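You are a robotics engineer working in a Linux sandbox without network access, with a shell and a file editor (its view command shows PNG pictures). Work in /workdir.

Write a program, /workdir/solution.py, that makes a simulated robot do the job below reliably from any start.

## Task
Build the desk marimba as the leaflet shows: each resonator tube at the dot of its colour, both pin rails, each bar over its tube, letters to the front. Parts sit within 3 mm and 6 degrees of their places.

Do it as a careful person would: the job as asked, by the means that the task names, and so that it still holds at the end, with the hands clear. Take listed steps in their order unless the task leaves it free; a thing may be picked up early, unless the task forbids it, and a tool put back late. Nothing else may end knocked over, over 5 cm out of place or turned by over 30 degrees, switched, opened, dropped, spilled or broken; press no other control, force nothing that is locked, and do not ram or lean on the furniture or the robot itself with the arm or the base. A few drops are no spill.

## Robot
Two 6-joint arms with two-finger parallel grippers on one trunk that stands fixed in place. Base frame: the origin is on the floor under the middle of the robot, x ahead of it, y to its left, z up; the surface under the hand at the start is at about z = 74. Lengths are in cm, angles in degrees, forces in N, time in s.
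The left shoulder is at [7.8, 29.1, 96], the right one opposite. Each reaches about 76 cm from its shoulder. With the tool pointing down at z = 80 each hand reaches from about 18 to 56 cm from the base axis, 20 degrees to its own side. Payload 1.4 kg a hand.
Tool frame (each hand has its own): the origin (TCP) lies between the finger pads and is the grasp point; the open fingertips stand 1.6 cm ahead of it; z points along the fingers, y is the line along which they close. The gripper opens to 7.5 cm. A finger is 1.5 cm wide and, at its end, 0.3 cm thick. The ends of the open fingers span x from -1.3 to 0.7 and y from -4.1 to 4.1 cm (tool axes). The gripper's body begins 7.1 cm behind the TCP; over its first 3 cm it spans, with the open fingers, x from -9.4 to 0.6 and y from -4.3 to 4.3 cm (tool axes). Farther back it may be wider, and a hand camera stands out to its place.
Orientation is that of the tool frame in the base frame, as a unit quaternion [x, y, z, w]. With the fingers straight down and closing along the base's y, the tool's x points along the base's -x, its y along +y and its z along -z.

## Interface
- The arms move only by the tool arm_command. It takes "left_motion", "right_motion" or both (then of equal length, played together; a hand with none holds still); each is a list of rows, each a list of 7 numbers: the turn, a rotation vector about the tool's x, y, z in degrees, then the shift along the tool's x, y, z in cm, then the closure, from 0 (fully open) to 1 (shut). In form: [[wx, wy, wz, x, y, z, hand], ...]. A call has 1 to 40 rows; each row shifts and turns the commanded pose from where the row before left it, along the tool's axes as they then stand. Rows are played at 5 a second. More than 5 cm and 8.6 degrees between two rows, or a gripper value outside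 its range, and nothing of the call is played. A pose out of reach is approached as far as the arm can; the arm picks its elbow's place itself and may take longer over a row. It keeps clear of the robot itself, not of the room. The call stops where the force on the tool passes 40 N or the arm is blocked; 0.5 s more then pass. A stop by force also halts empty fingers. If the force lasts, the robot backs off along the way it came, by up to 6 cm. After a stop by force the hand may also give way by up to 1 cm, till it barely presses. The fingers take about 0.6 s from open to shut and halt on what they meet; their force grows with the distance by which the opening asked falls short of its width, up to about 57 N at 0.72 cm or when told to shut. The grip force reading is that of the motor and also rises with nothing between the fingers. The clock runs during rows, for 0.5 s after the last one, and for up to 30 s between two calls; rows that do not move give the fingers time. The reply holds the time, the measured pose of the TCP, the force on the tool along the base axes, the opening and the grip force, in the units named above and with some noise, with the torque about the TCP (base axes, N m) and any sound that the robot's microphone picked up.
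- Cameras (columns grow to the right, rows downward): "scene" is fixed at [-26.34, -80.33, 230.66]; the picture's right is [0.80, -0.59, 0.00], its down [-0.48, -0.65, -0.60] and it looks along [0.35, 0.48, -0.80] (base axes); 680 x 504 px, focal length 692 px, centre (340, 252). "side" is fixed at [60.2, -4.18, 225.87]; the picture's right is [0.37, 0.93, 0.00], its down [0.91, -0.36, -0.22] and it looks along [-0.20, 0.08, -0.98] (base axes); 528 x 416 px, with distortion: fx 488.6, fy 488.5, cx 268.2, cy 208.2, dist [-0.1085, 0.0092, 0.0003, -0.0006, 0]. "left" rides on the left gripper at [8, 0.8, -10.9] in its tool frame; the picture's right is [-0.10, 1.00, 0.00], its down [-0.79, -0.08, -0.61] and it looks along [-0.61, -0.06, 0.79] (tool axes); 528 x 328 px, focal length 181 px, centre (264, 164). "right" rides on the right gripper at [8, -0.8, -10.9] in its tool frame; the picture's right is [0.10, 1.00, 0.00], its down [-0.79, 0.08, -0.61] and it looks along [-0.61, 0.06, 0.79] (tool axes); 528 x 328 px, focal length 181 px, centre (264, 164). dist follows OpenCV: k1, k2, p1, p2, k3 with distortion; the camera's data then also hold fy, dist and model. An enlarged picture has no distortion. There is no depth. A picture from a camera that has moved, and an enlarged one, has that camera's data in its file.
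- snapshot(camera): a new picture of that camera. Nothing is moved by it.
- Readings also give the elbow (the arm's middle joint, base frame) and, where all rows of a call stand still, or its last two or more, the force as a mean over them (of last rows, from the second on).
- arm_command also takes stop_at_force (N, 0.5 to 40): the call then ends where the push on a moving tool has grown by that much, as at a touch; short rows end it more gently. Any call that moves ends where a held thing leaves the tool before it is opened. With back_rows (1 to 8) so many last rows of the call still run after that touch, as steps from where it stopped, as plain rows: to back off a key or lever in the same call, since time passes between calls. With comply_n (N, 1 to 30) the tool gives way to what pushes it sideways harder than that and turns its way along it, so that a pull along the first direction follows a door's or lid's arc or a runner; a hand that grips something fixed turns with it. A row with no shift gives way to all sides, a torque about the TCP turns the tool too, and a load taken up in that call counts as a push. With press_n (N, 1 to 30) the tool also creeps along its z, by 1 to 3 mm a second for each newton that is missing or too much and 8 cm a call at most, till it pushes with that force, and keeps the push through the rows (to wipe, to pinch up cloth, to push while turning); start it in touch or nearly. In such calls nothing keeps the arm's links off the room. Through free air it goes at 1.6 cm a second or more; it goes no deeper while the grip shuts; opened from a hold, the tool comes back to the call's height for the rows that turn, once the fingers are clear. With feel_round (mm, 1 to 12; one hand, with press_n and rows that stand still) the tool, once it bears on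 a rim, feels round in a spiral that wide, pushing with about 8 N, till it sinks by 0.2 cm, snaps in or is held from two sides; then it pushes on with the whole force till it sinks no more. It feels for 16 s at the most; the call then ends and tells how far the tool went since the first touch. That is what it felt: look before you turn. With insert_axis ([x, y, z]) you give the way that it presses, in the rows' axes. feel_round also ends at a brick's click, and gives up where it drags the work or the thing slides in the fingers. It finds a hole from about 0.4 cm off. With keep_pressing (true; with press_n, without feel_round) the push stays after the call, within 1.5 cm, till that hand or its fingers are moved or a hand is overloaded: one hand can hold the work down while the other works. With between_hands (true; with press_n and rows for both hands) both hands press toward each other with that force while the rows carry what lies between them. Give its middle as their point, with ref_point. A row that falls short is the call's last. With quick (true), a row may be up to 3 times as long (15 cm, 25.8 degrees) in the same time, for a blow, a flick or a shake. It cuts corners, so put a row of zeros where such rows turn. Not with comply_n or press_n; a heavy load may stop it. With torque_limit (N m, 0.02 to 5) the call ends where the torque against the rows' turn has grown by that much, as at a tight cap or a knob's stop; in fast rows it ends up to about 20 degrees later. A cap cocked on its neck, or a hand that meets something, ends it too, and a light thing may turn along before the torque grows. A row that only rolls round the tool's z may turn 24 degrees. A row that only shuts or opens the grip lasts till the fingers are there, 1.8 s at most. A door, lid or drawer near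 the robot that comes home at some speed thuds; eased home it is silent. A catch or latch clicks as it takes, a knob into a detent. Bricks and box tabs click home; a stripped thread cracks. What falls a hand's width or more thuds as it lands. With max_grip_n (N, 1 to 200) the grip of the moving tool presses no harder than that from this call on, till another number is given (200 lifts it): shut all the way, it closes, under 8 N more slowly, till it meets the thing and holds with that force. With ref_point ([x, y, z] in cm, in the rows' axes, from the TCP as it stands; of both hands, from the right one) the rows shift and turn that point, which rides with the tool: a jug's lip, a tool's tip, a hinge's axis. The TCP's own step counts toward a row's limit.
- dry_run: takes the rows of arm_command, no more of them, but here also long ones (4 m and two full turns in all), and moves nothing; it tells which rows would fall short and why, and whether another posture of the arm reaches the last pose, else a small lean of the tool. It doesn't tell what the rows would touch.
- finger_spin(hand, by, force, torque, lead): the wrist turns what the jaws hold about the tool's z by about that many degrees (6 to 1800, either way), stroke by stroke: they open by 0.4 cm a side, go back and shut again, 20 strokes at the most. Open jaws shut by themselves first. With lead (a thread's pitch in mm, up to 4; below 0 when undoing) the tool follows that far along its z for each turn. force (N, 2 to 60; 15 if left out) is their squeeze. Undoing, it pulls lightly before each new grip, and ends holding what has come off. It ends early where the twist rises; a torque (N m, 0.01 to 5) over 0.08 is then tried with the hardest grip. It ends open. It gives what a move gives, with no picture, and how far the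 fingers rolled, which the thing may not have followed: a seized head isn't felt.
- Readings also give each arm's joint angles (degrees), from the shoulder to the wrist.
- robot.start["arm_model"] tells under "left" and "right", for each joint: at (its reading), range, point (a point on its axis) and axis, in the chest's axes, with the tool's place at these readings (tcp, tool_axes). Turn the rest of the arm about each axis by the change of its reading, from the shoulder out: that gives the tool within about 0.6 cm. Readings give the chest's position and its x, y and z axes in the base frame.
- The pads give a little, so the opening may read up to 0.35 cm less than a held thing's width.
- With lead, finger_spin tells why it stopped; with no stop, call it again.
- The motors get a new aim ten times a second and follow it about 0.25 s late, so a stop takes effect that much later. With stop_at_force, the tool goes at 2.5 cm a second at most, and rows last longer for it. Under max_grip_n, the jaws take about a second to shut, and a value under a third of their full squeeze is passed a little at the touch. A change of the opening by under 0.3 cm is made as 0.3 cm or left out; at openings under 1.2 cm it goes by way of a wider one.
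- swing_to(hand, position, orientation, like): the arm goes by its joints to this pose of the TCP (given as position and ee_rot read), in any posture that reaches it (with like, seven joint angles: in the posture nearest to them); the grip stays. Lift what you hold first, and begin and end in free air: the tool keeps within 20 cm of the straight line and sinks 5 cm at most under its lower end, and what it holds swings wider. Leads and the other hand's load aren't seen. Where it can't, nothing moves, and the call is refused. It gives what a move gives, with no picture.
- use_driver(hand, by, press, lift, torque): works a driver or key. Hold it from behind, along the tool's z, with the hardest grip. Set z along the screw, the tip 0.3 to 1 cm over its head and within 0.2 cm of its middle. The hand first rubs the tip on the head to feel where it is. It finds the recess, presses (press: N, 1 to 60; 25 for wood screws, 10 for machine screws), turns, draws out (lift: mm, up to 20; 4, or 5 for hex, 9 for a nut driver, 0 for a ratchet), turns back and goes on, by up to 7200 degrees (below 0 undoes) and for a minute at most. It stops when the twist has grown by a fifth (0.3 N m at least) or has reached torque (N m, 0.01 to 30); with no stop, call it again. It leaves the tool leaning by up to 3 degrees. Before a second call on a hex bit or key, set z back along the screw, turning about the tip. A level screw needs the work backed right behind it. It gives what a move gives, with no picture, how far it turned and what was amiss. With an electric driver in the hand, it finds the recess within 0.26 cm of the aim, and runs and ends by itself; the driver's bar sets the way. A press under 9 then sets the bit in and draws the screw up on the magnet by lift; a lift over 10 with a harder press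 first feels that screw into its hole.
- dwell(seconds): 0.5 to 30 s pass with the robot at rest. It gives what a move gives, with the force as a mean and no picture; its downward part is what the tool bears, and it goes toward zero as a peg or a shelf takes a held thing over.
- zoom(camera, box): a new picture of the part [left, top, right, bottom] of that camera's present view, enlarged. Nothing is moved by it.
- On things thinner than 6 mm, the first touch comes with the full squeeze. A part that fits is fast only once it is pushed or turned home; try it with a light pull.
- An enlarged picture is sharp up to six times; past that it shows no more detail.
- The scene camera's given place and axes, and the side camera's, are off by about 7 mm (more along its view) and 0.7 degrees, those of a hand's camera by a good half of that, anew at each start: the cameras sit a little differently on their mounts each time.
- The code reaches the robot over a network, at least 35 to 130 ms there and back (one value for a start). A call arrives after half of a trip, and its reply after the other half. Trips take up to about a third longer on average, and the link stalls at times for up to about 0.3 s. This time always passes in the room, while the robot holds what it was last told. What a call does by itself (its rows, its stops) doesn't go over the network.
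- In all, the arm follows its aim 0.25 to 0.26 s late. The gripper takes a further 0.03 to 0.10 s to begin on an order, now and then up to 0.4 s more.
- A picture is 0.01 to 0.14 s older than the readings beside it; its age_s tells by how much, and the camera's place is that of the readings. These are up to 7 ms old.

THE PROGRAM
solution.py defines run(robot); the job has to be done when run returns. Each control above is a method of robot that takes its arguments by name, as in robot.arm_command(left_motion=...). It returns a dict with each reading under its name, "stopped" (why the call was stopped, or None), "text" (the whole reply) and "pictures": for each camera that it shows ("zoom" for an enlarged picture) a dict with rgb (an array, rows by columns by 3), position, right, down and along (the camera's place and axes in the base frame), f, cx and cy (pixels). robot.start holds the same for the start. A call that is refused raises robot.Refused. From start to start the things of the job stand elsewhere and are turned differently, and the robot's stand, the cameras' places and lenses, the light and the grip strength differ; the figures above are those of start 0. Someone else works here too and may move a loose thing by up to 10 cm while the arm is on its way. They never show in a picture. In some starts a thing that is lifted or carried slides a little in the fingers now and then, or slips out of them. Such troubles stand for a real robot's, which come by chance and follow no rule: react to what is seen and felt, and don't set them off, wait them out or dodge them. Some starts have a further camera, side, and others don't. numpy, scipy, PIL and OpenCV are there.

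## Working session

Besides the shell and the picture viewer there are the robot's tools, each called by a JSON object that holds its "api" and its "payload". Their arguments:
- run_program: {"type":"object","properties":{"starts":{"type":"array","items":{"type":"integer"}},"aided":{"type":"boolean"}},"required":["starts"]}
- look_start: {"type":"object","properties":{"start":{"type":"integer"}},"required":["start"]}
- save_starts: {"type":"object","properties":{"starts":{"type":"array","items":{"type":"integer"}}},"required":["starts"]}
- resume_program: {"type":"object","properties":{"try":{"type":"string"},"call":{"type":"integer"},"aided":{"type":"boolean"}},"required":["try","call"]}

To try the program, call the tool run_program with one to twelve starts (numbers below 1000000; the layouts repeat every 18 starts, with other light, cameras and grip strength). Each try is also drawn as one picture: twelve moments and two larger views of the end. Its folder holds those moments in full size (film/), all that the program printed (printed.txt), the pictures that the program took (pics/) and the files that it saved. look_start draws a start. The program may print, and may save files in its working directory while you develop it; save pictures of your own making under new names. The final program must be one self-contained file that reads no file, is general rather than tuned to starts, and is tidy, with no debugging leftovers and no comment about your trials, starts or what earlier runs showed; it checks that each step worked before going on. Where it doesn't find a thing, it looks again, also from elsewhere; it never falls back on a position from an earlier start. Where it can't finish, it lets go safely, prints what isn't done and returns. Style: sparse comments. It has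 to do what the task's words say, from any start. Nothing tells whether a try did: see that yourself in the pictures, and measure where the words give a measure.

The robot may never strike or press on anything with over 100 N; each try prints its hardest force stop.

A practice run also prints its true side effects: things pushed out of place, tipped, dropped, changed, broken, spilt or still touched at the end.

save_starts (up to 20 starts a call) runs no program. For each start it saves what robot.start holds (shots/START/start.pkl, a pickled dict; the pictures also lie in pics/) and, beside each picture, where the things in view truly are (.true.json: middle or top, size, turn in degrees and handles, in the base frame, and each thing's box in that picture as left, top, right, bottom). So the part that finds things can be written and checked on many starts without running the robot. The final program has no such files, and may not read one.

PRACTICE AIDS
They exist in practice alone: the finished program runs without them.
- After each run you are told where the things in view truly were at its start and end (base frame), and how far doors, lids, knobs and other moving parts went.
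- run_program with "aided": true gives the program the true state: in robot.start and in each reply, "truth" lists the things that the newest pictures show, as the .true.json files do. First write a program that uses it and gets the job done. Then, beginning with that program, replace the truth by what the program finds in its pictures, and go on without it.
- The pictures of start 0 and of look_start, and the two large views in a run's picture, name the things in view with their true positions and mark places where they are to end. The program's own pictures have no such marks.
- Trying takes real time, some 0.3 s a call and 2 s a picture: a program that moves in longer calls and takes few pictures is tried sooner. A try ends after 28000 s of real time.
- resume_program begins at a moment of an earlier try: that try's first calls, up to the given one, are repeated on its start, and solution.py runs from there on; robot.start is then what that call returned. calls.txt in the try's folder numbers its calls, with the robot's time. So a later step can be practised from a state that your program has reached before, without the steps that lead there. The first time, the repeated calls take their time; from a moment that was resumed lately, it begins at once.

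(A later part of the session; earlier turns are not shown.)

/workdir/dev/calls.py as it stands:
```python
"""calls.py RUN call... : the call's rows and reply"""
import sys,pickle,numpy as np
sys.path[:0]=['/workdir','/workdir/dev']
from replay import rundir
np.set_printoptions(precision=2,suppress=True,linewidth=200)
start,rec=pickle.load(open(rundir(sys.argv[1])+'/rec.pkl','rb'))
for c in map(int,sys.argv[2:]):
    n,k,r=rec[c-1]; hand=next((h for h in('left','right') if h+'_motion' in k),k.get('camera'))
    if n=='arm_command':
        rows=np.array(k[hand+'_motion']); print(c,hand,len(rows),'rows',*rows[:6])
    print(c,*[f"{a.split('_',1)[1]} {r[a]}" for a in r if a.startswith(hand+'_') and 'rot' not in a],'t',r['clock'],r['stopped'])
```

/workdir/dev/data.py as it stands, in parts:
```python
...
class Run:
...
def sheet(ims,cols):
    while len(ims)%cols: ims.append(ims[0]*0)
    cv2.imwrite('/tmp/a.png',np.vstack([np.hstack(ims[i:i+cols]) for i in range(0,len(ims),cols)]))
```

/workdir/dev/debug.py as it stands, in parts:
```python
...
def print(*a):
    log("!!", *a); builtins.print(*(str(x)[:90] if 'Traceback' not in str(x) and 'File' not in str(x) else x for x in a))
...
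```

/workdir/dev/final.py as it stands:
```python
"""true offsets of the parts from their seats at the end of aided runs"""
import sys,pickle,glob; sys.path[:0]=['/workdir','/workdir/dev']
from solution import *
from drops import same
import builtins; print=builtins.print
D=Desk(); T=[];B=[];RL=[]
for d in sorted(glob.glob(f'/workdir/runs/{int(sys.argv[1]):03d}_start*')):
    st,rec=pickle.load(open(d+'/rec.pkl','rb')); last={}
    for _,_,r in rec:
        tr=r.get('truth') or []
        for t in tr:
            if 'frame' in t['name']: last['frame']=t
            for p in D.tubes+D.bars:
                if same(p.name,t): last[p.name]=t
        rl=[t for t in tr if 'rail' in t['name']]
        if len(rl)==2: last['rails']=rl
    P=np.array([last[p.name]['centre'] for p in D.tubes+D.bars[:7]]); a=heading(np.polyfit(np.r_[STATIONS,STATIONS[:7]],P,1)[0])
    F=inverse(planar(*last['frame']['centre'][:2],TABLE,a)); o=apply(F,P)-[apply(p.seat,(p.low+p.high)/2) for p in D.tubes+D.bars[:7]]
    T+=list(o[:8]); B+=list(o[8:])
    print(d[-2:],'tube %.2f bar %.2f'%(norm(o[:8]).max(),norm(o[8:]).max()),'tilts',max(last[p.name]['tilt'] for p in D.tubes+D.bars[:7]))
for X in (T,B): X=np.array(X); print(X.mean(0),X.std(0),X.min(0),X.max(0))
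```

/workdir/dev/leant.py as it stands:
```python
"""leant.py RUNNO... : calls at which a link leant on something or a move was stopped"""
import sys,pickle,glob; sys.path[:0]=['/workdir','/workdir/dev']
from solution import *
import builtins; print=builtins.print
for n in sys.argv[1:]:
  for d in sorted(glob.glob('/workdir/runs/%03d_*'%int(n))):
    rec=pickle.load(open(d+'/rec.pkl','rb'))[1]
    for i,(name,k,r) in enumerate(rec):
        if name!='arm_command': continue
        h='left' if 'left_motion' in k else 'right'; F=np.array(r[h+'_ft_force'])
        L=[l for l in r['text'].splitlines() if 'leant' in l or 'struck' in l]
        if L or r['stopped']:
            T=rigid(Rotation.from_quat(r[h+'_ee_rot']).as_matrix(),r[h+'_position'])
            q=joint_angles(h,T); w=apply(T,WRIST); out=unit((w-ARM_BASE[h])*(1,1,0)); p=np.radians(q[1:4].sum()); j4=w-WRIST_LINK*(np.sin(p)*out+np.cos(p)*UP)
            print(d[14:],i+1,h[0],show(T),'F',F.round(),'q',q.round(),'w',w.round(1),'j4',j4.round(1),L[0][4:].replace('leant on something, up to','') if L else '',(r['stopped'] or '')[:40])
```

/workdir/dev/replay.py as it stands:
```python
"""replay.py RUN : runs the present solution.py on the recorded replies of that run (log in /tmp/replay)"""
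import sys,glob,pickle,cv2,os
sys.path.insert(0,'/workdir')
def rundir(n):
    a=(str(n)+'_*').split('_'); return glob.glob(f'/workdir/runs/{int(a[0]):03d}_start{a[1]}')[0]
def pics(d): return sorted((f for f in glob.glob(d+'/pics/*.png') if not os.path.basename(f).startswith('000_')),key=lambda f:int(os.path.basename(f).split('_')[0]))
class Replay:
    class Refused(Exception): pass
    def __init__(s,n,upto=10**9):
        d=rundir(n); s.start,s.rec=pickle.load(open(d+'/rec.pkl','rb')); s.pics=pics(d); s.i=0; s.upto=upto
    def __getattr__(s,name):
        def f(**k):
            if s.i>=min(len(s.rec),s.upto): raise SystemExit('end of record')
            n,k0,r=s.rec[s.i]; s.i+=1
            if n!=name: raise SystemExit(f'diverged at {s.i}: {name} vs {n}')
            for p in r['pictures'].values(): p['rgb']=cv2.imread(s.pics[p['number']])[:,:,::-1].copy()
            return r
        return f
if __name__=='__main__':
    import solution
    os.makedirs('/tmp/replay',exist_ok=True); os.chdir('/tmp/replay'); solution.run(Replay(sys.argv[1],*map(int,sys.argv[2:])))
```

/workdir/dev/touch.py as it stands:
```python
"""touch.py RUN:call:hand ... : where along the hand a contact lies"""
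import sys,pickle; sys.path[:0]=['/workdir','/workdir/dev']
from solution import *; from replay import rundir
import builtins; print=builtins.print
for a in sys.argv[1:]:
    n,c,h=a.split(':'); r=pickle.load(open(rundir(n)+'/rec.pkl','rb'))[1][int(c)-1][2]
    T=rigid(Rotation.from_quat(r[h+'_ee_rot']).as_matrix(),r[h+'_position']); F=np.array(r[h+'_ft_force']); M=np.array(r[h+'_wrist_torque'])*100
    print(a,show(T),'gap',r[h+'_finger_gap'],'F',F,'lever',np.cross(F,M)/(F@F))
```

{"api": "run_program", "payload": {"starts": [100,101,102,103,104,105,106,107,108,109,110,115], "aided": true}}

```text
start 100: the program ran to its end; ended at 1133 s after 761 calls; force stops 0; side effects: none; picture: runs/022_start100/film.png
truly, at the start (base frame, cm): marimba frame middle [48.6, -0.5, 78.9], turned -84.0 degrees; resonator tube middle [34.5, 33.7, 77.7], turned -95.0 degrees; tone bar middle [42.7, -31.3, 74.7], turned -94.0 degrees; resonator tube middle [22.8, -24.1, 77.2], turned -84.0 degrees; tone bar middle [48.6, 30.0, 74.7], turned -91.0 degrees; resonator tube middle [34.0, 25.5, 76.8], turned -94.0 degrees; tone bar middle [49.2, 36.3, 74.7], turned -89.0 degrees; resonator tube middle [27.9, -48.1, 76.6], turned -124.0 degrees; tone bar middle [48.1, -44.1, 74.7], turned -79.0 degrees; resonator tube middle [24.8, 42.1, 76.3], turned -126.0 degrees; tone bar middle [42.6, -23.3, 74.7], turned -89.0 degrees; resonator tube middle [28.6, -24.7, 76.0], turned -102.0 degrees; tone bar middle [49.8, 46.4, 74.7], turned -80.0 degrees; resonator tube middle [28.0, 24.6, 75.7], turned -96.0 degrees; tone bar middle [50.4, 22.6, 74.7], turned -89.0 degrees; resonator tube middle [25.5, -38.1, 75.6], turned -53.0 degrees
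truly, at the end (base frame, cm): marimba frame middle [48.6, -0.5, 78.9], turned -84.0 degrees; tone bar middle [47.1, 13.9, 84.4], turned -84.0 degrees; resonator tube middle [47.6, 9.7, 79.6], turned -111.0 degrees; tone bar middle [47.5, 9.9, 84.4], turned -84.0 degrees; resonator tube middle [47.8, 5.7, 80.0], turned -129.0 degrees; tone bar middle [47.9, 5.8, 84.4], turned -84.0 degrees; resonator tube middle [48.4, 1.7, 80.1], turned -41.0 degrees; tone bar middle [48.3, 1.7, 84.4], turned -84.0 degrees; resonator tube middle [48.9, -2.4, 80.5], turned 86.0 degrees; tone bar middle [48.8, -2.4, 84.4], turned -84.0 degrees; resonator tube middle [49.3, -6.5, 80.8], turned -74.0 degrees; tone bar middle [49.4, -6.4, 84.4], turned -84.0 degrees; resonator tube middle [49.7, -10.7, 81.0], turned -81.0 degrees; tone bar middle [49.7, -10.5, 84.4], turned -84.0 degrees; resonator tube middle [50.3, -14.7, 81.2], turned 109.0 degrees; tone bar middle [50.1, -14.8, 84.4], turned -84.0 degrees
green tube: the green tube slipped out
pink bar: the pink bar slipped out
The marimba is built.

start 101: the program ran to its end; ended at 1087 s after 724 calls; force stops 0; side effects: none; picture: runs/022_start101/film.png
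truly, at the start (base frame, cm): marimba frame middle [44.4, 0.7, 78.9], turned -102.0 degrees; resonator tube middle [19.6, 36.2, 77.7], turned -80.0 degrees; tone bar middle [41.1, -30.2, 74.7], turned -94.0 degrees; resonator tube middle [25.5, -31.4, 77.2], turned -77.0 degrees; tone bar middle [40.1, 30.5, 74.7], turned -88.0 degrees; resonator tube middle [27.6, 24.2, 76.8], turned -97.0 degrees; tone bar middle [37.5, 36.9, 74.7], turned -94.0 degrees; resonator tube middle [34.1, -47.4, 76.6], turned -86.0 degrees; tone bar middle [50.3, -45.4, 74.7], turned -84.0 degrees; resonator tube middle [26.5, 45.7, 76.3], turned -83.0 degrees; tone bar middle [42.5, -23.2, 74.7], turned -92.0 degrees; resonator tube middle [26.1, -23.5, 76.0], turned -101.0 degrees; tone bar middle [41.6, 47.6, 74.7], turned -105.0 degrees; resonator tube middle [19.6, 25.8, 75.7], turned -83.0 degrees; tone bar middle [40.0, 24.9, 74.7], turned -90.0 degrees; resonator tube middle [27.0, -39.9, 75.6], turned -74.0 degrees
truly, at the end (base frame, cm): marimba frame middle [44.4, 0.7, 78.9], turned -102.0 degrees; tone bar middle [47.3, 15.0, 84.4], turned -102.0 degrees; resonator tube middle [46.7, 10.7, 79.6], turned 43.0 degrees; tone bar middle [46.6, 10.9, 84.4], turned -102.0 degrees; resonator tube middle [45.6, 6.8, 80.0], turned -148.0 degrees; tone bar middle [45.8, 6.9, 84.4], turned -102.0 degrees; resonator tube middle [44.8, 2.8, 80.1], turned 0.0 degrees; tone bar middle [44.8, 2.9, 84.4], turned -102.0 degrees; resonator tube middle [44.1, -1.2, 80.5], turned 124.0 degrees; tone bar middle [44.0, -1.1, 84.4], turned -102.0 degrees; resonator tube middle [43.1, -5.3, 80.8], turned -79.0 degrees; tone bar middle [43.2, -5.1, 84.4], turned -102.0 degrees; resonator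 tube middle [42.2, -9.3, 81.0], turned 130.0 degrees; tone bar middle [42.3, -9.1, 84.4], turned -102.0 degrees; resonator tube middle [41.4, -13.3, 81.2], turned 47.0 degrees; tone bar middle [41.4, -13.2, 84.4], turned -102.0 degrees
purple tube: the frame is not where it was
The marimba is built.

start 102: the program ran to its end; ended at 1024 s after 740 calls; force stops 0; side effects: none; picture: runs/022_start102/film.png
truly, at the start (base frame, cm): marimba frame middle [47.9, -0.7, 78.9], turned -87.0 degrees; resonator tube middle [23.9, 36.3, 77.7], turned -86.0 degrees; tone bar middle [45.5, -31.1, 74.7], turned -85.0 degrees; resonator tube middle [23.0, -22.6, 77.2], turned -80.0 degrees; tone bar middle [44.3, 29.7, 74.7], turned -93.0 degrees; resonator tube middle [30.0, 22.8, 76.8], turned -70.0 degrees; tone bar middle [42.7, 35.8, 74.7], turned -91.0 degrees; resonator tube middle [33.4, -44.5, 76.6], turned -70.0 degrees; tone bar middle [47.6, -45.3, 74.7], turned -103.0 degrees; resonator tube middle [32.3, 42.2, 76.3], turned -79.0 degrees; tone bar middle [50.0, -23.3, 74.7], turned -89.0 degrees; resonator tube middle [35.4, -20.7, 76.0], turned -106.0 degrees; tone bar middle [45.9, 43.7, 74.7], turned -86.0 degrees; resonator tube middle [26.7, 29.5, 75.7], turned -114.0 degrees; tone bar middle [48.6, 23.8, 74.7], turned -93.0 degrees; resonator tube middle [30.4, -38.0, 75.6], turned -83.0 degrees
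truly, at the end (base frame, cm): marimba frame middle [47.9, -0.7, 78.9], turned -87.0 degrees; resonator tube middle [47.1, 13.6, 79.1], turned 165.0 degrees; tone bar middle [47.1, 13.8, 84.4], turned -87.0 degrees; resonator tube middle [47.3, 9.7, 79.6], turned -40.0 degrees; tone bar middle [47.5, 9.7, 84.4], turned -87.0 degrees; resonator tube middle [47.5, 5.5, 80.0], turned -84.0 degrees; tone bar middle [47.6, 5.6, 84.4], turned -87.0 degrees; resonator tube middle [47.7, 1.3, 80.1], turned 19.0 degrees; tone bar middle [47.7, 1.5, 84.4], turned -87.0 degrees; resonator tube middle [48.0, -2.7, 80.5], turned 179.0 degrees; tone bar middle [48.0, -2.6, 84.4], turned -87.0 degrees; resonator tube middle [48.3, -6.8, 80.8], turned -150.0 degrees; tone bar middle [48.2, -6.7, 84.4], turned -87.0 degrees; resonator tube middle [48.5, -11.0, 81.0], turned 120.0 degrees; tone bar middle [48.5, -10.8, 84.4], turned -87.0 degrees; resonator tube middle [48.7, -15.1, 81.2], turned 28.0 degrees
The marimba is built.

start 103: the program ran to its end; ended at 1237 s after 868 calls; force stops 0; side effects: none; picture: runs/022_start103/film.png
truly, at the start (base frame, cm): marimba frame middle [39.8, 9.8, 78.9], turned -94.0 degrees; resonator tube middle [21.0, 47.4, 77.7], turned -89.0 degrees; tone bar middle [44.1, -21.1, 74.7], turned -85.0 degrees; resonator tube middle [27.4, -21.2, 77.2], turned -91.0 degrees; tone bar middle [40.0, 39.0, 74.7], turned -88.0 degrees; resonator tube middle [19.5, 30.5, 76.8], turned -104.0 degrees; tone bar middle [37.5, 46.5, 74.7], turned -94.0 degrees; resonator tube middle [28.0, -38.5, 76.6], turned -112.0 degrees; tone bar middle [47.8, -33.5, 74.7], turned -94.0 degrees; resonator tube middle [18.0,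 54.4, 76.3], turned -103.0 degrees; tone bar middle [48.2, -13.8, 74.7], turned -94.0 degrees; resonator tube middle [32.1, -14.5, 76.0], turned -82.0 degrees; tone bar middle [37.4, 55.0, 74.7], turned -73.0 degrees; resonator tube middle [22.5, 37.5, 75.7], turned -76.0 degrees; tone bar middle [39.5, 33.5, 74.7], turned -90.0 degrees; resonator tube middle [20.0, -25.9, 75.6], turned -127.0 degrees
truly, at the end (base frame, cm): marimba frame middle [39.8, 9.8, 78.9], turned -94.0 degrees; resonator tube middle [40.7, 24.2, 79.1], turned 162.0 degrees; tone bar middle [40.9, 24.3, 84.4], turned -94.0 degrees; resonator tube middle [40.5, 20.0, 79.6], turned -126.0 degrees; tone bar middle [40.6, 20.2, 84.4], turned -94.0 degrees; resonator tube middle [40.2, 16.0, 80.0], turned 139.0 degrees; tone bar middle [40.2, 16.1, 84.4], turned -94.0 degrees; resonator tube middle [39.9, 11.8, 80.1], turned 3.0 degrees; tone bar middle [39.9, 12.0, 84.4], turned -94.0 degrees; resonator tube middle [39.6, 7.8, 80.5], turned 160.0 degrees; tone bar middle [39.5, 7.9, 84.4], turned -94.0 degrees; resonator tube middle [39.4, 3.6, 80.8], turned -36.0 degrees; tone bar middle [39.3, 3.8, 84.4], turned -94.0 degrees; resonator tube middle [39.0, -0.3, 81.0], turned -141.0 degrees; tone bar middle [39.1, -0.3, 84.4], turned -94.0 degrees; resonator tube middle [38.7, -4.5, 81.2], turned -178.0 degrees
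rear rail: the rear rail slipped out
front rail: the front rail slipped out
green bar: the green bar slipped out
green bar: the right arm fell short
green bar: the green bar is not where it was
green bar: the right arm fell short
teal bar: the teal bar slipped out
The marimba is built.

start 104: the program ran to its end; ended at 981 s after 701 calls; force stops 0; side effects: none; picture: runs/022_start104/film.png
truly, at the start (base frame, cm): marimba frame middle [49.2, 8.9, 78.9], turned -97.0 degrees; resonator tube middle [41.7, 48.1, 77.7], turned -67.0 degrees; tone bar middle [48.4, -21.7, 74.7], turned -87.0 degrees; resonator tube middle [33.6, -21.1, 77.2], turned -102.0 degrees; tone bar middle [52.9, 39.2, 74.7], turned -90.0 degrees; resonator tube middle [32.3, 33.4, 76.8], turned -102.0 degrees; tone bar middle [58.4, 47.0, 74.7], turned -93.0 degrees; resonator tube middle [33.0, -38.3, 76.6], turned -84.0 degrees; tone bar middle [46.8, -38.0, 74.7], turned -115.0 degrees; resonator tube middle [31.8, 51.4, 76.3], turned -66.0 degrees; tone bar middle [49.7, -15.3, 74.7], turned -92.0 degrees; resonator tube middle [31.5, -13.8, 76.0], turned -100.0 degrees; tone bar middle [53.0, 57.4, 74.7], turned -70.0 degrees; resonator tube middle [35.3, 39.8, 75.7], turned -103.0 degrees; tone bar middle [51.0, 32.3, 74.7], turned -96.0 degrees; resonator tube middle [28.6, -29.9, 75.6], turned -89.0 degrees
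truly, at the end (base frame, cm): marimba frame middle [49.2, 8.9, 78.9], turned -97.0 degrees; tone bar middle [50.8, 23.3, 84.4], turned -96.0 degrees; resonator tube middle [50.4, 19.2, 79.6], turned -135.0 degrees; tone bar middle [50.4, 19.2, 84.4], turned -96.0 degrees; resonator tube middle [50.0, 15.1, 80.0], turned -179.0 degrees; tone bar middle [50.0, 15.1, 84.4], turned -96.0 degrees; resonator tube middle [49.4, 11.0, 80.1], turned 9.0 degrees; tone bar middle [49.5, 11.1, 84.4], turned -96.0 degrees; tone bar middle [49.0, 7.0, 84.4], turned -96.0 degrees; resonator tube middle [48.5, 2.9, 80.8], turned -111.0 degrees; tone bar middle [48.6, 2.9, 84.4], turned -97.0 degrees; resonator tube middle [48.0, -1.2, 81.0], turned 162.0 degrees; tone bar middle [48.1, -1.1, 84.4], turned -97.0 degrees; resonator tube middle [47.7, -5.3, 81.2], turned -68.0 degrees; tone bar middle [47.6, -5.2, 84.4], turned -96.0 degrees; pin rail middle [44.3, 9.5, 84.2], turned -94.0 degrees
The marimba is built.

start 105: the program ran to its end; ended at 1371 s after 898 calls; force stops 0; side effects: none; picture: runs/022_start105/film.png
truly, at the start (base frame, cm): marimba frame middle [50.5, 10.4, 78.9], turned 102.0 degrees; resonator tube middle [36.7, 53.2, 77.7], turned -97.0 degrees; tone bar middle [50.3, -20.7, 74.7], turned -86.0 degrees; resonator tube middle [29.4, -22.0, 77.2], turned -86.0 degrees; tone bar middle [45.2, 40.3, 74.7], turned -94.0 degrees; resonator tube middle [30.8, 33.6, 76.8], turned -105.0 degrees; tone bar middle [44.6, 46.1, 74.7], turned -89.0 degrees; resonator tube middle [29.3, -38.9, 76.6], turned -87.0 degrees; tone bar middle [42.7, -36.1, 74.7], turned -114.0 degrees; resonator tube middle [28.6, 51.3, 76.3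], turned -63.0 degrees; tone bar middle [44.5, -12.9, 74.7], turned -92.0 degrees; resonator tube middle [31.6, -15.3, 76.0], turned -87.0 degrees; tone bar middle [50.1, 56.3, 74.7], turned -75.0 degrees; resonator tube middle [24.2, 35.8, 75.7], turned -112.0 degrees; tone bar middle [44.5, 33.5, 74.7], turned -90.0 degrees; resonator tube middle [23.9, -22.5, 75.6], turned -90.0 degrees
truly, at the end (base frame, cm): marimba frame middle [50.6, 10.4, 78.9], turned 102.0 degrees; resonator tube middle [53.7, -3.6, 79.1], turned -167.0 degrees; tone bar middle [53.8, -3.7, 84.4], turned 102.0 degrees; resonator tube middle [52.8, 0.4, 79.6], turned -75.0 degrees; tone bar middle [52.9, 0.3, 84.4], turned 102.0 degrees; resonator tube middle [51.8, 4.5, 80.0], turned 166.0 degrees; tone bar middle [51.9, 4.5, 84.4], turned 102.0 degrees; resonator tube middle [50.9, 8.4, 80.1], turned -24.0 degrees; tone bar middle [51.1, 8.3, 84.4], turned 102.0 degrees; resonator tube middle [50.1, 12.4, 80.5], turned -174.0 degrees; tone bar middle [50.1, 12.3, 84.4], turned 102.0 degrees; resonator tube middle [49.1, 16.5, 80.8], turned -82.0 degrees; tone bar middle [49.2, 16.3, 84.4], turned 102.0 degrees; resonator tube middle [48.3, 20.5, 81.0], turned 176.0 degrees; tone bar middle [48.3, 20.3, 84.4], turned 102.0 degrees; resonator tube middle [47.4, 24.5, 81.2], turned -160.0 degrees
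orange bar: no way to take the orange bar to its place
Stopped: a step of the leaflet could not be finished
Not in place: orange bar

start 106: the program ran to its end; ended at 1002 s after 710 calls; force stops 0; side effects: none; picture: runs/022_start106/film.png
truly, at the start (base frame, cm): marimba frame middle [43.2, 16.1, 78.9], turned -84.0 degrees; resonator tube middle [27.1, 52.5, 77.7], turned -94.0 degrees; tone bar middle [46.0, -16.5, 74.7], turned -88.0 degrees; resonator tube middle [29.6, -7.8, 77.2], turned -74.0 degrees; tone bar middle [38.7, 44.2, 74.7], turned -88.0 degrees; resonator tube middle [20.1, 36.8, 76.8], turned -115.0 degrees; tone bar middle [44.7, 50.2, 74.7], turned -85.0 degrees; resonator tube middle [23.6, -29.8, 76.6], turned -71.0 degrees; tone bar middle [42.2, -31.6, 74.7], turned -97.0 degrees; resonator tube middle [22.5, 59.3, 76.3], turned -124.0 degrees; tone bar middle [44.8, -8.7, 74.7], turned -92.0 degrees; resonator tube middle [22.8, -9.8, 76.0], turned -66.0 degrees; tone bar middle [36.3, 62.6, 74.7], turned -107.0 degrees; resonator tube middle [23.1, 45.0, 75.7], turned -102.0 degrees; tone bar middle [39.5, 38.5, 74.7], turned -90.0 degrees; resonator tube middle [28.4, -20.9, 75.6], turned -100.0 degrees
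truly, at the end (base frame, cm): marimba frame middle [43.2, 16.1, 78.9], turned -84.0 degrees; resonator tube middle [41.7, 30.4, 79.1], turned 161.0 degrees; tone bar middle [41.8, 30.5, 84.4], turned -84.0 degrees; resonator tube middle [42.0, 26.3, 79.6], turned -66.0 degrees; tone bar middle [42.2, 26.4, 84.4], turned -84.0 degrees; resonator tube middle [42.6, 22.2, 80.0], turned -169.0 degrees; tone bar middle [42.6, 22.3, 84.4], turned -84.0 degrees; resonator tube middle [42.9, 18.2, 80.1], turned -77.0 degrees; tone bar middle [43.0, 18.3, 84.4], turned -84.0 degrees; resonator tube middle [43.5, 14.1, 80.5], turned 128.0 degrees; tone bar middle [43.5, 14.2, 84.4], turned -84.0 degrees; resonator tube middle [43.8, 10.0, 80.8], turned -87.0 degrees; tone bar middle [44.0, 10.0, 84.4], turned -85.0 degrees; resonator tube middle [44.3, 5.9, 81.0], turned 128.0 degrees; tone bar middle [44.3, 6.0, 84.4], turned -84.0 degrees; resonator tube middle [44.6, 1.8, 81.2], turned -98.0 degrees
The marimba is built.

start 107: the program ran to its end; ended at 1162 s after 794 calls; force stops 0; side effects: none; picture: runs/022_start107/film.png
truly, at the start (base frame, cm): marimba frame middle [48.8, -5.3, 78.9], turned -92.0 degrees; resonator tube middle [30.4, 31.7, 77.7], turned -93.0 degrees; tone bar middle [48.6, -35.4, 74.7], turned -96.0 degrees; resonator tube middle [33.3, -36.3, 77.2], turned -53.0 degrees; tone bar middle [53.4, 24.2, 74.7], turned -88.0 degrees; resonator tube middle [35.5, 18.4, 76.8], turned -67.0 degrees; tone bar middle [50.2, 31.2, 74.7], turned -92.0 degrees; resonator tube middle [39.7, -54.3, 76.6], turned -77.0 degrees; tone bar middle [57.4, -51.5, 74.7], turned -106.0 degrees; resonator tube middle [35.7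, 39.6, 76.3], turned -69.0 degrees; tone bar middle [50.0, -27.7, 74.7], turned -91.0 degrees; resonator tube middle [36.9, -27.3, 76.0], turned -88.0 degrees; tone bar middle [56.1, 41.0, 74.7], turned -64.0 degrees; resonator tube middle [27.5, 23.2, 75.7], turned -91.0 degrees; tone bar middle [49.6, 17.3, 74.7], turned -93.0 degrees; resonator tube middle [34.8, -42.4, 75.6], turned -91.0 degrees
truly, at the end (base frame, cm): marimba frame middle [48.8, -5.3, 78.9], turned -92.0 degrees; resonator tube middle [49.2, 9.1, 79.1], turned -159.0 degrees; tone bar middle [49.2, 9.2, 84.4], turned -92.0 degrees; resonator tube middle [49.1, 4.9, 79.6], turned 15.0 degrees; tone bar middle [49.1, 5.1, 84.4], turned -92.0 degrees; resonator tube middle [49.1, 0.9, 80.0], turned -110.0 degrees; tone bar middle [49.1, 1.0, 84.4], turned -92.0 degrees; resonator tube middle [48.9, -3.3, 80.1], turned 25.0 degrees; tone bar middle [48.8, -3.1, 84.4], turned -92.0 degrees; resonator tube middle [48.8, -7.3, 80.5], turned -154.0 degrees; tone bar middle [48.7, -7.2, 84.4], turned -92.0 degrees; resonator tube middle [48.6, -11.5, 80.8], turned -31.0 degrees; tone bar middle [48.6, -11.4, 84.4], turned -91.0 degrees; resonator tube middle [48.4, -15.6, 81.0], turned -92.0 degrees; tone bar middle [48.4, -15.6, 84.4], turned -92.0 degrees; resonator tube middle [48.5, -19.8, 81.2], turned 13.0 degrees
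blue bar: the blue bar slipped out
blue bar: the blue bar slipped out
blue bar: the blue bar is not where it was
blue bar: the right arm fell short
blue bar: the blue bar is not where it was
blue bar: the blue bar is not where it was
The marimba is built.

start 108: the program ran to its end; ended at 1334 s after 864 calls; force stops 0; side effects: none; picture: runs/022_start108/film.png
truly, at the start (base frame, cm): marimba frame middle [44.8, 10.1, 78.9], turned 86.0 degrees; resonator tube middle [17.8, 45.5, 77.7], turned -97.0 degrees; tone bar middle [39.0, -20.8, 74.7], turned -90.0 degrees; resonator tube middle [32.1, -14.3, 77.2], turned -78.0 degrees; tone bar middle [38.1, 40.0, 74.7], turned -89.0 degrees; resonator tube middle [23.5, 33.5, 76.8], turned -90.0 degrees; tone bar middle [42.7, 45.8, 74.7], turned -88.0 degrees; resonator tube middle [30.9, -30.7, 76.6], turned -103.0 degrees; tone bar middle [39.7, -38.0, 74.7], turned -97.0 degrees; resonator tube middle [21.6, 53.2, 76.3], turned -123.0 degrees; tone bar middle [45.3, -14.0, 74.7], turned -84.0 degrees; resonator tube middle [20.8, -16.0, 76.0], turned -78.0 degrees; tone bar middle [43.2, 55.6, 74.7], turned -77.0 degrees; resonator tube middle [25.9, 45.8, 75.7], turned -69.0 degrees; tone bar middle [35.2, 34.6, 74.7], turned -90.0 degrees; resonator tube middle [19.5, -24.7, 75.6], turned -95.0 degrees
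truly, at the end (base frame, cm): marimba frame middle [44.8, 10.1, 78.9], turned 86.0 degrees; resonator tube middle [43.8, -4.1, 79.1], turned 106.0 degrees; tone bar middle [43.9, -4.3, 84.4], turned 86.0 degrees; resonator tube middle [44.1, -0.2, 79.6], turned -49.0 degrees; tone bar middle [44.2, -0.2, 84.4], turned 86.0 degrees; resonator tube middle [44.4, 4.0, 80.0], turned 145.0 degrees; tone bar middle [44.4, 3.9, 84.4], turned 86.0 degrees; resonator tube middle [44.6, 8.0, 80.1], turned 8.0 degrees; tone bar middle [44.7, 8.0, 84.4], turned 86.0 degrees; resonator tube middle [45.1, 12.3, 80.5], turned 97.0 degrees; tone bar middle [44.9, 12.0, 84.4], turned 86.0 degrees; resonator tube middle [45.2, 16.4, 80.8], turned -175.0 degrees; tone bar middle [45.2, 16.1, 84.4], turned 86.0 degrees; resonator tube middle [45.4, 20.4, 81.0], turned 147.0 degrees; tone bar middle [45.5, 20.2, 84.4], turned 86.0 degrees; resonator tube middle [45.8, 24.6, 81.2], turned -73.0 degrees
rear rail: no way to take the rear rail to its place
The marimba is built.

start 109: the program ran to its end; ended at 989 s after 671 calls; force stops 0; side effects: none; picture: runs/022_start109/film.png
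truly, at the start (base frame, cm): marimba frame middle [47.0, 4.7, 78.9], turned -93.0 degrees; resonator tube middle [34.9, 47.9, 77.7], turned -92.0 degrees; tone bar middle [45.9, -26.4, 74.7], turned -86.0 degrees; resonator tube middle [22.9, -17.6, 77.2], turned -100.0 degrees; tone bar middle [46.2, 33.7, 74.7], turned -89.0 degrees; resonator tube middle [25.4, 28.5, 76.8], turned -107.0 degrees; tone bar middle [47.2, 41.1, 74.7], turned -90.0 degrees; resonator tube middle [23.8, -41.7, 76.6], turned -65.0 degrees; tone bar middle [44.8, -41.0, 74.7], turned -79.0 degrees; resonator tube middle [30.8, 40.6, 76.3], turned -75.0 degrees; tone bar middle [44.2, -18.5, 74.7], turned -95.0 degrees; resonator tube middle [31.2, -21.3, 76.0], turned -74.0 degrees; tone bar middle [48.3, 48.2, 74.7], turned -87.0 degrees; resonator tube middle [32.7, 28.0, 75.7], turned -100.0 degrees; tone bar middle [44.5, 28.5, 74.7], turned -90.0 degrees; resonator tube middle [26.8, -34.7, 75.6], turned -102.0 degrees
truly, at the end (base frame, cm): marimba frame middle [47.0, 4.7, 78.9], turned -93.0 degrees; resonator tube middle [47.5, 19.0, 79.1], turned 167.0 degrees; tone bar middle [47.6, 19.2, 84.4], turned -93.0 degrees; resonator tube middle [47.4, 15.0, 79.6], turned -66.0 degrees; tone bar middle [47.4, 15.1, 84.4], turned -93.0 degrees; resonator tube middle [47.2, 10.8, 80.0], turned -134.0 degrees; tone bar middle [47.3, 11.0, 84.4], turned -93.0 degrees; resonator tube middle [47.1, 6.8, 80.1], turned 96.0 degrees; tone bar middle [47.0, 6.9, 84.4], turned -93.0 degrees; resonator tube middle [46.8, 2.8, 80.5], turned -158.0 degrees; tone bar middle [46.8, 2.8, 84.4], turned -93.0 degrees; resonator tube middle [46.8, -1.5, 80.8], turned -63.0 degrees; tone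 bar middle [46.6, -1.3, 84.4], turned -93.0 degrees; resonator tube middle [46.5, -5.5, 81.0], turned -153.0 degrees; tone bar middle [46.5, -5.4, 84.4], turned -93.0 degrees; resonator tube middle [46.3, -9.6, 81.2], turned 31.0 degrees
orange tube: the orange tube slipped out
The marimba is built.

start 110: the program ran to its end; ended at 957 s after 664 calls; force stops 0; side effects: none; picture: runs/022_start110/film.png
truly, at the start (base frame, cm): marimba frame middle [47.3, -4.7, 78.9], turned -90.0 degrees; resonator tube middle [30.7, 31.5, 77.7], turned -95.0 degrees; tone bar middle [56.5, -36.2, 74.7], turned -93.0 degrees; resonator tube middle [28.0, -30.2, 77.2], turned -76.0 degrees; tone bar middle [51.7, 25.0, 74.7], turned -94.0 degrees; resonator tube middle [38.5, 18.0, 76.8], turned -84.0 degrees; tone bar middle [49.3, 31.7, 74.7], turned -90.0 degrees; resonator tube middle [39.3, -55.1, 76.6], turned -58.0 degrees; tone bar middle [59.6, -50.7, 74.7], turned -89.0 degrees; resonator tube middle [30.5, 37.3, 76.3], turned -60.0 degrees; tone bar middle [51.5, -28.1, 74.7], turned -98.0 degrees; resonator tube middle [34.6, -32.8, 76.0], turned -109.0 degrees; tone bar middle [47.1, 39.6, 74.7], turned -109.0 degrees; resonator tube middle [29.6, 21.7, 75.7], turned -94.0 degrees; tone bar middle [54.1, 19.1, 74.7], turned -90.0 degrees; resonator tube middle [34.2, -41.2, 75.6], turned -96.0 degrees
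truly, at the end (base frame, cm): marimba frame middle [47.3, -4.7, 78.9], turned -90.0 degrees; resonator tube middle [47.2, 9.7, 79.1], turned -162.0 degrees; tone bar middle [47.1, 9.8, 84.4], turned -90.0 degrees; resonator tube middle [47.3, 5.5, 79.6], turned -74.0 degrees; tone bar middle [47.3, 5.7, 84.4], turned -90.0 degrees; resonator tube middle [47.2, 1.5, 80.0], turned -118.0 degrees; tone bar middle [47.2, 1.6, 84.4], turned -90.0 degrees; resonator tube middle [47.2, -2.8, 80.1], turned 37.0 degrees; tone bar middle [47.3, -2.5, 84.4], turned -90.0 degrees; resonator tube middle [47.3, -6.8, 80.5], turned -178.0 degrees; tone bar middle [47.3, -6.6, 84.4], turned -90.0 degrees; resonator tube middle [47.3, -10.9, 80.8], turned -29.0 degrees; tone bar middle [47.4, -10.7, 84.4], turned -90.0 degrees; resonator tube middle [47.4, -15.0, 81.0], turned -81.0 degrees; tone bar middle [47.3, -14.8, 84.4], turned -90.0 degrees; resonator tube middle [47.4, -19.2, 81.2], turned -4.0 degrees
The marimba is built.

start 115: the program ran to its end; ended at 918 s after 677 calls; force stops 2, the hardest at 45 N; side effects: none; picture: runs/022_start115/film.png
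truly, at the start (base frame, cm): marimba frame middle [37.7, 1.0, 78.9], turned -90.0 degrees; resonator tube middle [23.0, 37.0, 77.7], turned -105.0 degrees; tone bar middle [47.7, -30.3, 74.7], turned -95.0 degrees; resonator tube middle [29.6, -30.0, 77.2], turned -83.0 degrees; tone bar middle [45.9, 28.9, 74.7], turned -91.0 degrees; resonator tube middle [22.2, 23.5, 76.8], turned -102.0 degrees; tone bar middle [38.8, 35.4, 74.7], turned -88.0 degrees; resonator tube middle [22.3, -44.4, 76.6], turned -77.0 degrees; tone bar middle [36.6, -44.2, 74.7], turned -99.0 degrees; tone bar middle [36.7, -22.9, 74.7], turned -89.0 degrees; resonator tube middle [18.5, -24.2, 76.0], turned -95.0 degrees; tone bar middle [41.1, 46.4, 74.7], turned -122.0 degrees; resonator tube middle [24.6, 30.2, 75.7], turned -125.0 degrees; tone bar middle [38.6, 23.3, 74.7], turned -91.0 degrees; resonator tube middle [21.1, -38.1, 75.6], turned -65.0 degrees; tone bar middle [48.3, -36.9, 74.7], turned -95.0 degrees
truly, at the end (base frame, cm): marimba frame middle [37.7, 1.0, 78.9], turned -90.0 degrees; resonator tube middle [37.6, 15.2, 79.1], turned -151.0 degrees; tone bar middle [37.5, 15.4, 84.4], turned -90.0 degrees; resonator tube middle [37.6, 11.2, 79.6], turned 0.0 degrees; tone bar middle [37.6, 11.3, 84.4], turned -90.0 degrees; resonator tube middle [37.6, 7.2, 80.0], turned 162.0 degrees; tone bar middle [37.7, 7.2, 84.4], turned -90.0 degrees; tone bar middle [37.6, 3.1, 84.4], turned -90.0 degrees; resonator tube middle [37.6, -1.0, 80.5], turned -139.0 degrees; tone bar middle [37.8, -1.0, 84.4], turned -90.0 degrees; resonator tube middle [37.7, -5.1, 80.8], turned -150.0 degrees; tone bar middle [37.8, -5.0, 84.4], turned -90.0 degrees; resonator tube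 middle [37.7, -9.2, 81.0], turned 113.0 degrees; tone bar middle [37.7, -9.1, 84.4], turned -90.0 degrees; resonator tube middle [37.8, -13.4, 81.2], turned -27.0 degrees; tone bar middle [37.8, -13.4, 84.4], turned -89.0 degrees
purple bar: the left arm was stopped: stopped in row 2 (left hand): the force on the tool 
purple bar: the left arm was stopped: stopped in row 2 (left hand): the force on the tool 
The marimba is built.
```

```bash
cd /workdir; python3 dev/leant.py 22 | grep -v "the held" | sed -E 's/ +/ /g' | cut -c1-200; python3 dev/final.py 22 | tr '\n' ';'; echo; dev/lg 22_105 0 2000 150 'sits orange bar|!!'; echo; dev/lg 22_115 0 2000 150 '!!|plan|offsets|BLOCK|=====|destin' | sed -n '/===== purple bar/,/purple bar seated/p'
```

```text
022_start115 576 l (36.0 22.8 76.7 y-2 t11 r-11) F [-7. 7. 16.] q [ -7. 26. 127. 16. -10. -7.] w [37.4 26. 93.5] j4 [ 35.9 26.2 100.8] stopped in row 2 (left hand): the force 
022_start115 590 l (38.7 23.1 75.9 y-0 t11 r-8) F [-2. 1. 7.] q [ -7. 31. 120. 17. -7. -9.] w [40. 25.6 92.9] j4 [ 38.5 25.8 100.1] stopped in row 2 (left hand): the force 
00 tube 0.19 bar 0.24 tilts 0;01 tube 0.17 bar 0.28 tilts 0;02 tube 0.17 bar 0.24 tilts 0;03 tube 0.18 bar 0.21 tilts 0;04 tube 0.16 bar 0.19 tilts 0;05 tube 0.19 bar 0.12 tilts 0;06 tube 0.14 bar 0.17 tilts 0;07 tube 0.21 bar 0.19 tilts 0;08 tube 0.23 bar 0.15 tilts 0;09 tube 0.19 bar 0.20 tilts 0;10 tube 0.19 bar 0.18 tilts 0;15 tube 0.19 bar 0.17 tilts 0;[-0.   -0.01 -0.04] [0.08 0.07 0.04] [-0.17 -0.15 -0.09] [0.18 0.17 0.01];[-0.13  0.    0.03] [0.06 0.07 0.  ] [-0.24 -0.16  0.03] [0.11 0.17 0.03];
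524 sits orange bar .82/139 1 [-.01 .09 .11] [-.01 .09 .1]
804 sits orange bar .55/89 0 [.05 -.01 .22] [.04 .01 .33]
809 sits orange bar .51/88 0 [.05 .01 .17] [.05 .01 .32]
844 !! orange bar: no way to take the orange bar to its place
854 sits orange bar .44/83 0 [.05 .01 .22] [.05 .01 .33]
892 sits orange bar .89/127 1 [.02 -.09 .1] [.02 -.1 .07]
897 sits orange bar .71/115 0 [.04 -. .3] [.04 .01 .37]
897 !! Stopped: a step of the leaflet could not be finished
898 !! Not in place: orange bar

568 ===== purple bar
568 plan purple bar 0 left (36.0 23.3 76.0 y-1 t10 r-8) makeshift 0 totals [15.96]
576 !! purple bar: the left arm was stopped: stopped in row 2 (left hand): the force on the tool passed its limit at 45 N (the readings are from after
582 plan purple bar 0 left (38.4 22.9 76.0 y-0 t10 r-8) makeshift 0 totals [20.09]
590 !! purple bar: the left arm was stopped: stopped in row 2 (left hand): the force on the tool passed its limit at 40 N (the readings are from after
596 plan purple bar 0 left (41.3 23.0 76.0 y0 t0 r-8) makeshift 0 totals [21.35]
606 destination direct inf best 3.7
614 plan purple bar 0 left (35.5 30.3 75.9 y-0 t27 r0) makeshift 0 totals [5.48]
624 destination direct 2.5 best 3.7
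628 offsets .82/452 [-.38 -.03 1.37] [-.47 -.03 1.33] [-.26 1.32 .61] [-.5 -1.3 .2]
631 offsets .82/475 [-.02 .04 .28] [-.03 .04 .3] [.15 -.15 .06] [-.2 -.5 .5]
633 offsets .79/473 [-.02 .03 -.57] [-.02 .03 -.61] [-.22 .18 -.02] [-1. -.1 .7]
635 offsets .75/480 [-.06 -.02 -1.91] [-.05 -.02 -1.94] [-.2 -.15 -.09] [2.3 -1.7 -.2]
637 offsets .75/468 [.1 .1 -2.17] [.12 .1 -2.16] [.06 -.44 -.09] [-.5 -.3 .8]
639 offsets .80/479 [-.02 .02 -2.53] [-. .02 -2.57] [-.26 -.26 -.12] [-1.3 2.9 -.7]
642 ===== purple bar seated
```

```bash
cd /workdir; python3 dev/touch.py 22_115:576:left 22_115:590:left 18_25:627:left; dev/lg 22_115 568 606 130 'pick 1.7|at |gap'; python3 dev/calls.py 22_115 576 590 | cut -c1-420; for r in runs/01[5-9]_start{7,25,43}; do [ -d $r ] && echo $r $(grep -A14 "plan purple bar" $r/log.txt | grep -E "plan|  at " | head -2 | sed -E 's/ +/ /g' | cut -c1-90); done
```

```text
22_115:576:left (36.0 22.8 76.7 y-2 t11 r-11) gap 4.29 F [-6.7  7.3 15.6] lever [ 6.64 -3.76  4.61]
22_115:590:left (38.7 23.1 75.9 y-0 t11 r-8) gap 4.09 F [-2.4  1.1  6.9] lever [ 0.78 -0.47  0.35]
18_25:627:left (36.1 22.9 76.7 y-2 t11 r-10) gap 4.31 F [-6.3  7.2 17.3] lever [ 6.63 -3.87  4.02]
572 pick 1.7 off [-.28 .04 -2.51] [-.23 .31 -.31] change [-.14 .01 .02] [.05 .04 .29]
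574 pick 1.7 off [-.05 . -.05] [-.89 -. -.36] change [-.17 -.1 .04] [.04 .03 .21]
576 TEXT stopped in row 2 (left hand): the force on the tool passed its limit at 45 N (the readings are from after the stop); the 
576 !! purple bar: the left arm was stopped: stopped in row 2 (left hand): the force on the tool passed its limit at 45 N (the rea
586 pick 1.7 off [-.39 -.03 -2.44] [.44 .28 .01] change [-.35 .4 .] [-.04 -.03 -.21]
588 pick 1.7 off [.07 -.19 -.03] [-.6 -.25 .3] change [-.35 .3 .02] [-.05 -.04 -.28]
590 TEXT stopped in row 2 (left hand): the force on the tool passed its limit at 40 N (the readings are from after the stop); the 
590 !! purple bar: the left arm was stopped: stopped in row 2 (left hand): the force on the tool passed its limit at 40 N (the rea
600 pick 1.7 off [-.37 . -2.55] [-.38 -.51 -.19] change [.1 -.1 .01] [. -.01 -.09]
602 pick 1.7 off [.29 .04 -.11] [-.71 . -.51] change [-.01 -.13 .02] [-. -.02 -.12]
603 at [.12 -.3 .03] [-.1 4.3 3.1]
604 gap 3.34 [-2.7 .9 3.7]
576 left 2 rows [-1.83 -0.38 -0.47 -0.04  0.37  0.64  0.43] [0.   0.   0.   0.   0.   0.   0.43]
576 position [36.04, 22.84, 76.66] ft_force [-6.7, 7.3, 15.6] wrist_torque [-0.9, -1.37, 0.18] finger_gap 4.29 grasp_force 0.1 joint angles [7.3, 26.0, 0.0, 126.5, 15.8, 80.5, 7.3] elbow [19.51, 28.29, 119.71] t 770.0 stopped in row 2 (left hand): the force on the tool passed its limit at 45 N (the readings are from after the stop); the commanded pose is now the measured one
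590 left 2 rows [-1.8  -1.12  0.02 -0.15  0.44  0.61  0.44] [0.   0.   0.   0.   0.   0.   0.44]
590 position [38.73, 23.12, 75.91] ft_force [-2.4, 1.1, 6.9] wrist_torque [-0.02, -0.07, -0.05] finger_gap 4.09 grasp_force 0.1 joint angles [7.3, 31.0, 0.0, 119.8, 17.4, 83.1, 8.7] elbow [21.49, 28.01, 118.59] t 794.3 stopped in row 2 (left hand): the force on the tool passed its limit at 40 N (the readings are from after the stop); the commanded pose is now the measured one
runs/015_start7
runs/017_start7 3964 7165s plan purple bar 0 left (36.0 23.1 76.0 y-0 t10 r-8) total 11.4 here 6.4 end 5.1 3971 7179s at [ 0.23 -0.03 -0.1 ] [-2.5 1.4 9.8]
runs/018_start25 617 1088s plan purple bar 0 left (35.9 23.2 76.0 y-1 t20 r-0) total 10.8 here 6.1 end 4.7 619 1099s plan purple bar 0 left (36.3 23.4 76.0 y-1 t10 r-8) total 16.7 here 7.0 end 9.7
runs/019_start43 642 1285s plan purple bar 0 left (36.2 23.2 76.0 y-1 t10 r-8) total 16.3 here 6.6 end 9.7 650 1297s at [ 0. -0.07 -0.11] [ 0.9 0.8 17.3]
```

```bash
cd /workdir; python3 - <<'EOF'
exec(open('/workdir/dev/data.py').read())
R=Run('22_115')
ims=[]
for c in(575,589):
    for k in range(c,c-3,-1):
        P=R.rec[k-1][2]['pictures']
        if P: ims.append(cv2.resize(cv2.imread(R.P[list(P.values())[0]['number']]),(528,328))); print(k,list(P))
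sheet(ims[:4],2)
EOF
```

```text
574 ['zoom']
588 ['zoom']
```

View /tmp/a.png

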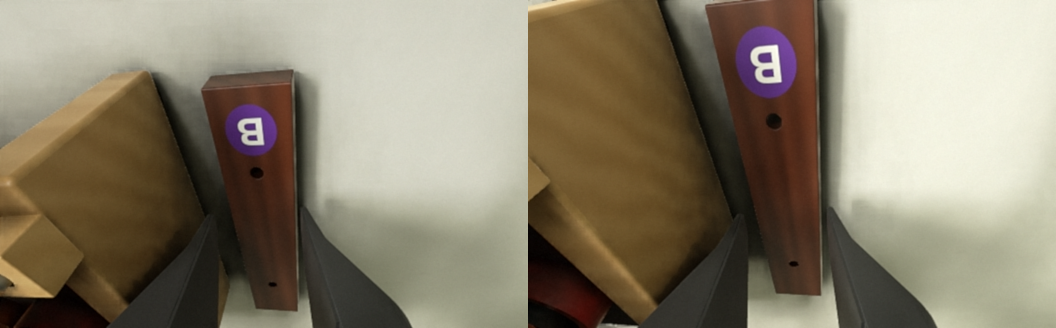

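```bash
cd /workdir; dev/lg 22_103 0 2000 125 '!!|plan|TEXT|travel|=====' | sed -n '/green bar slipped/,/green bar seated/p' | grep -B3 "fell short\|not where" | grep -v "^--"; echo; dev/lg 22_107 0 2000 125 '!!|plan|TEXT|=====|put' | sed -n '/===== blue bar/,/blue bar seated/p'; echo; dev/lg 22_108 0 2000 125 '!!|plan|TEXT|=====|put' | sed -n '/===== rear rail/,/rear rail seated/p'; echo; dev/lg 22_101 0 2000 140 '!!|observe|travel' | grep -B3 -A0 "frame is not where"
```

```text
628 TEXT right hand out of reach, approached as far as the arm can: row 19 (row 19: joint 4 at its end (1 is at the shoulder)
628 travel right (15.9 -10.8 104.6 y-60 t106 r1) off [7.01 -5.9 -.54] [-4. -1. 118. 87. 52. 28.]
629 TEXT right hand out of reach, approached as far as the arm can: row 1 (row 1: joint 4 at its end (1 is at the shoulder); 
629 !! green bar: the right arm fell short
642 travel left (30.0 22.0 94.0 y-80 t10 r0) off [-.21 .22 .17] [-21. -6. 118. 61. -9. 58.]
646 plan green bar 1 left (26.0 3.1 75.9 y-90 t-20 r0) makeshift 0 totals [18.41]
647 travel left (26.0 3.1 90.0 y-90 t-20 r0) off [-.08 -.57 .02] [-61. 38. 77. 79. 8. 28.]
655 !! green bar: the green bar is not where it was
674 TEXT right hand out of reach, approached as far as the arm can: row 1 (row 1: joint 4 at its end (1 is at the shoulder); 
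674 travel right (23.1 -18.8 104.4 y-89 t106 r-0) off [-4.61 5.8 -1.07] [13. 1. 117. 87. 51. 19.]
675 TEXT right hand out of reach, approached as far as the arm can: row 1 (row 1: joint 4 at its end (1 is at the shoulder); 
675 !! green bar: the right arm fell short

538 ===== blue bar
538 plan blue bar 0 left (56.4 40.8 76.0 y26 t20 r0) makeshift 0 totals [10.73]
554 put (32.5 -9.4 74.1 y-150 t0 r0) [-.1 .8 .6]
557 plan blue bar 0 right (32.6 -9.1 76.0 y-60 t10 r0) makeshift 0 totals [5.25]
567 TEXT stopped in row 4 (right hand): the held thing left the tool; the commanded pose is now the measured one
567 !! blue bar: the blue bar slipped out
574 plan blue bar 0 right (33.0 -6.9 76.0 y-58 t20 r0) makeshift 0 totals [8.]
585 TEXT stopped in row 6 (right hand): the held thing left the tool; the commanded pose is now the measured one
585 !! blue bar: the blue bar slipped out
592 plan blue bar 1 right (29.6 -17.8 75.9 y-65 t-20 r0) makeshift 0 totals [16.71]
599 !! blue bar: the blue bar is not where it was
605 plan blue bar 1 right (29.7 -17.9 75.8 y116 t34 r0) makeshift 0 totals [18.19]
616 TEXT right hand out of reach, approached as far as the arm can: row 11 (row 11: joint 4 at its end (1 is at the shoulder)
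617 TEXT right hand out of reach, approached as far as the arm can: row 4 (row 4: joint 4 at its end (1 is at the shoulder); 
617 !! blue bar: the right arm fell short
618 TEXT right hand out of reach, approached as far as the arm can: row 1 (row 1: joint 4 at its end (1 is at the shoulder); 
619 TEXT right hand out of reach, approached as far as the arm can: row 1 (row 1: joint 4 at its end (1 is at the shoulder); 
620 TEXT right hand out of reach, approached as far as the arm can: row 1 (row 1: joint 4 at its end (1 is at the shoulder); 
625 put (29.0 8.8 75.5 y180 t0 r0) [-.5 .5 1.1]
635 plan blue bar 1 left (29.2 .3 75.9 y-91 t-20 r0) makeshift 0 totals [16.08]
644 !! blue bar: the blue bar is not where it was
645 ===== blue bar FAILED
645 ===== purple bar
645 plan purple bar 0 left (46.5 16.9 76.0 y-3 t10 r-8) makeshift 0 totals [13.38]
661 put (32.6 -15.2 74.0 y-150 t-0 r0) [-.7 .4 .6]
664 plan purple bar 0 right (32.5 -15.0 76.0 y-60 t10 r0) makeshift 0 totals [1.15]
691 ===== purple bar seated
691 ===== pink bar
691 plan pink bar 0 right (48.1 -44.2 76.0 y-0 t10 r0) makeshift 0 totals [4.]
714 ===== pink bar seated
719 ===== blue bar
725 plan blue bar 1 left (28.9 -.0 75.9 y-91 t-20 r0) makeshift 0 totals [16.07]
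734 !! blue bar: the blue bar is not where it was
740 plan blue bar 1 left (29.5 14.3 75.9 y89 t-20 r0) makeshift 0 totals [17.08]
757 put (30.2 -5.4 70.6 y14 t1 r-49) [-1.7 2.2 .9]
765 plan blue bar 0 right (34.1 -14.7 76.0 y-73 t20 r0) makeshift 0 totals [7.49]
788 ===== blue bar seated

413 ===== rear rail
413 !! rear rail: no way to take the rear rail to its place
418 plan rear rail 0 left (18.0 17.6 77.9 y-0 t-0 r0) makeshift 0 totals [4.52]
420 plan rear rail 0 left (18.0 13.5 77.9 y-1 t-0 r0) makeshift 0 totals [6.17]
468 ===== rear rail seated

282 travel left (37.6 -10.7 90.8 y56 t-21 r1) off [-.03 -.21 -.17] [-41. 62. 35. 83. -20. -97.]
283 observe left level [-.03 .98 -.23] | rear rail .88/248 [-.48 -.27 .09] | teal bar 1.00/88 [.39 -.22 -.11] | red bar 1.00/73 [-. .01 -.04
286 observe left level [-1.09 -1.46 .87] | rear rail .90/840 [-.57 -.34 .09] | teal bar .98/260 [.71 -.2 -.03] | front rail .91/776 [-.69 -.
286 !! purple tube: the frame is not where it was
```

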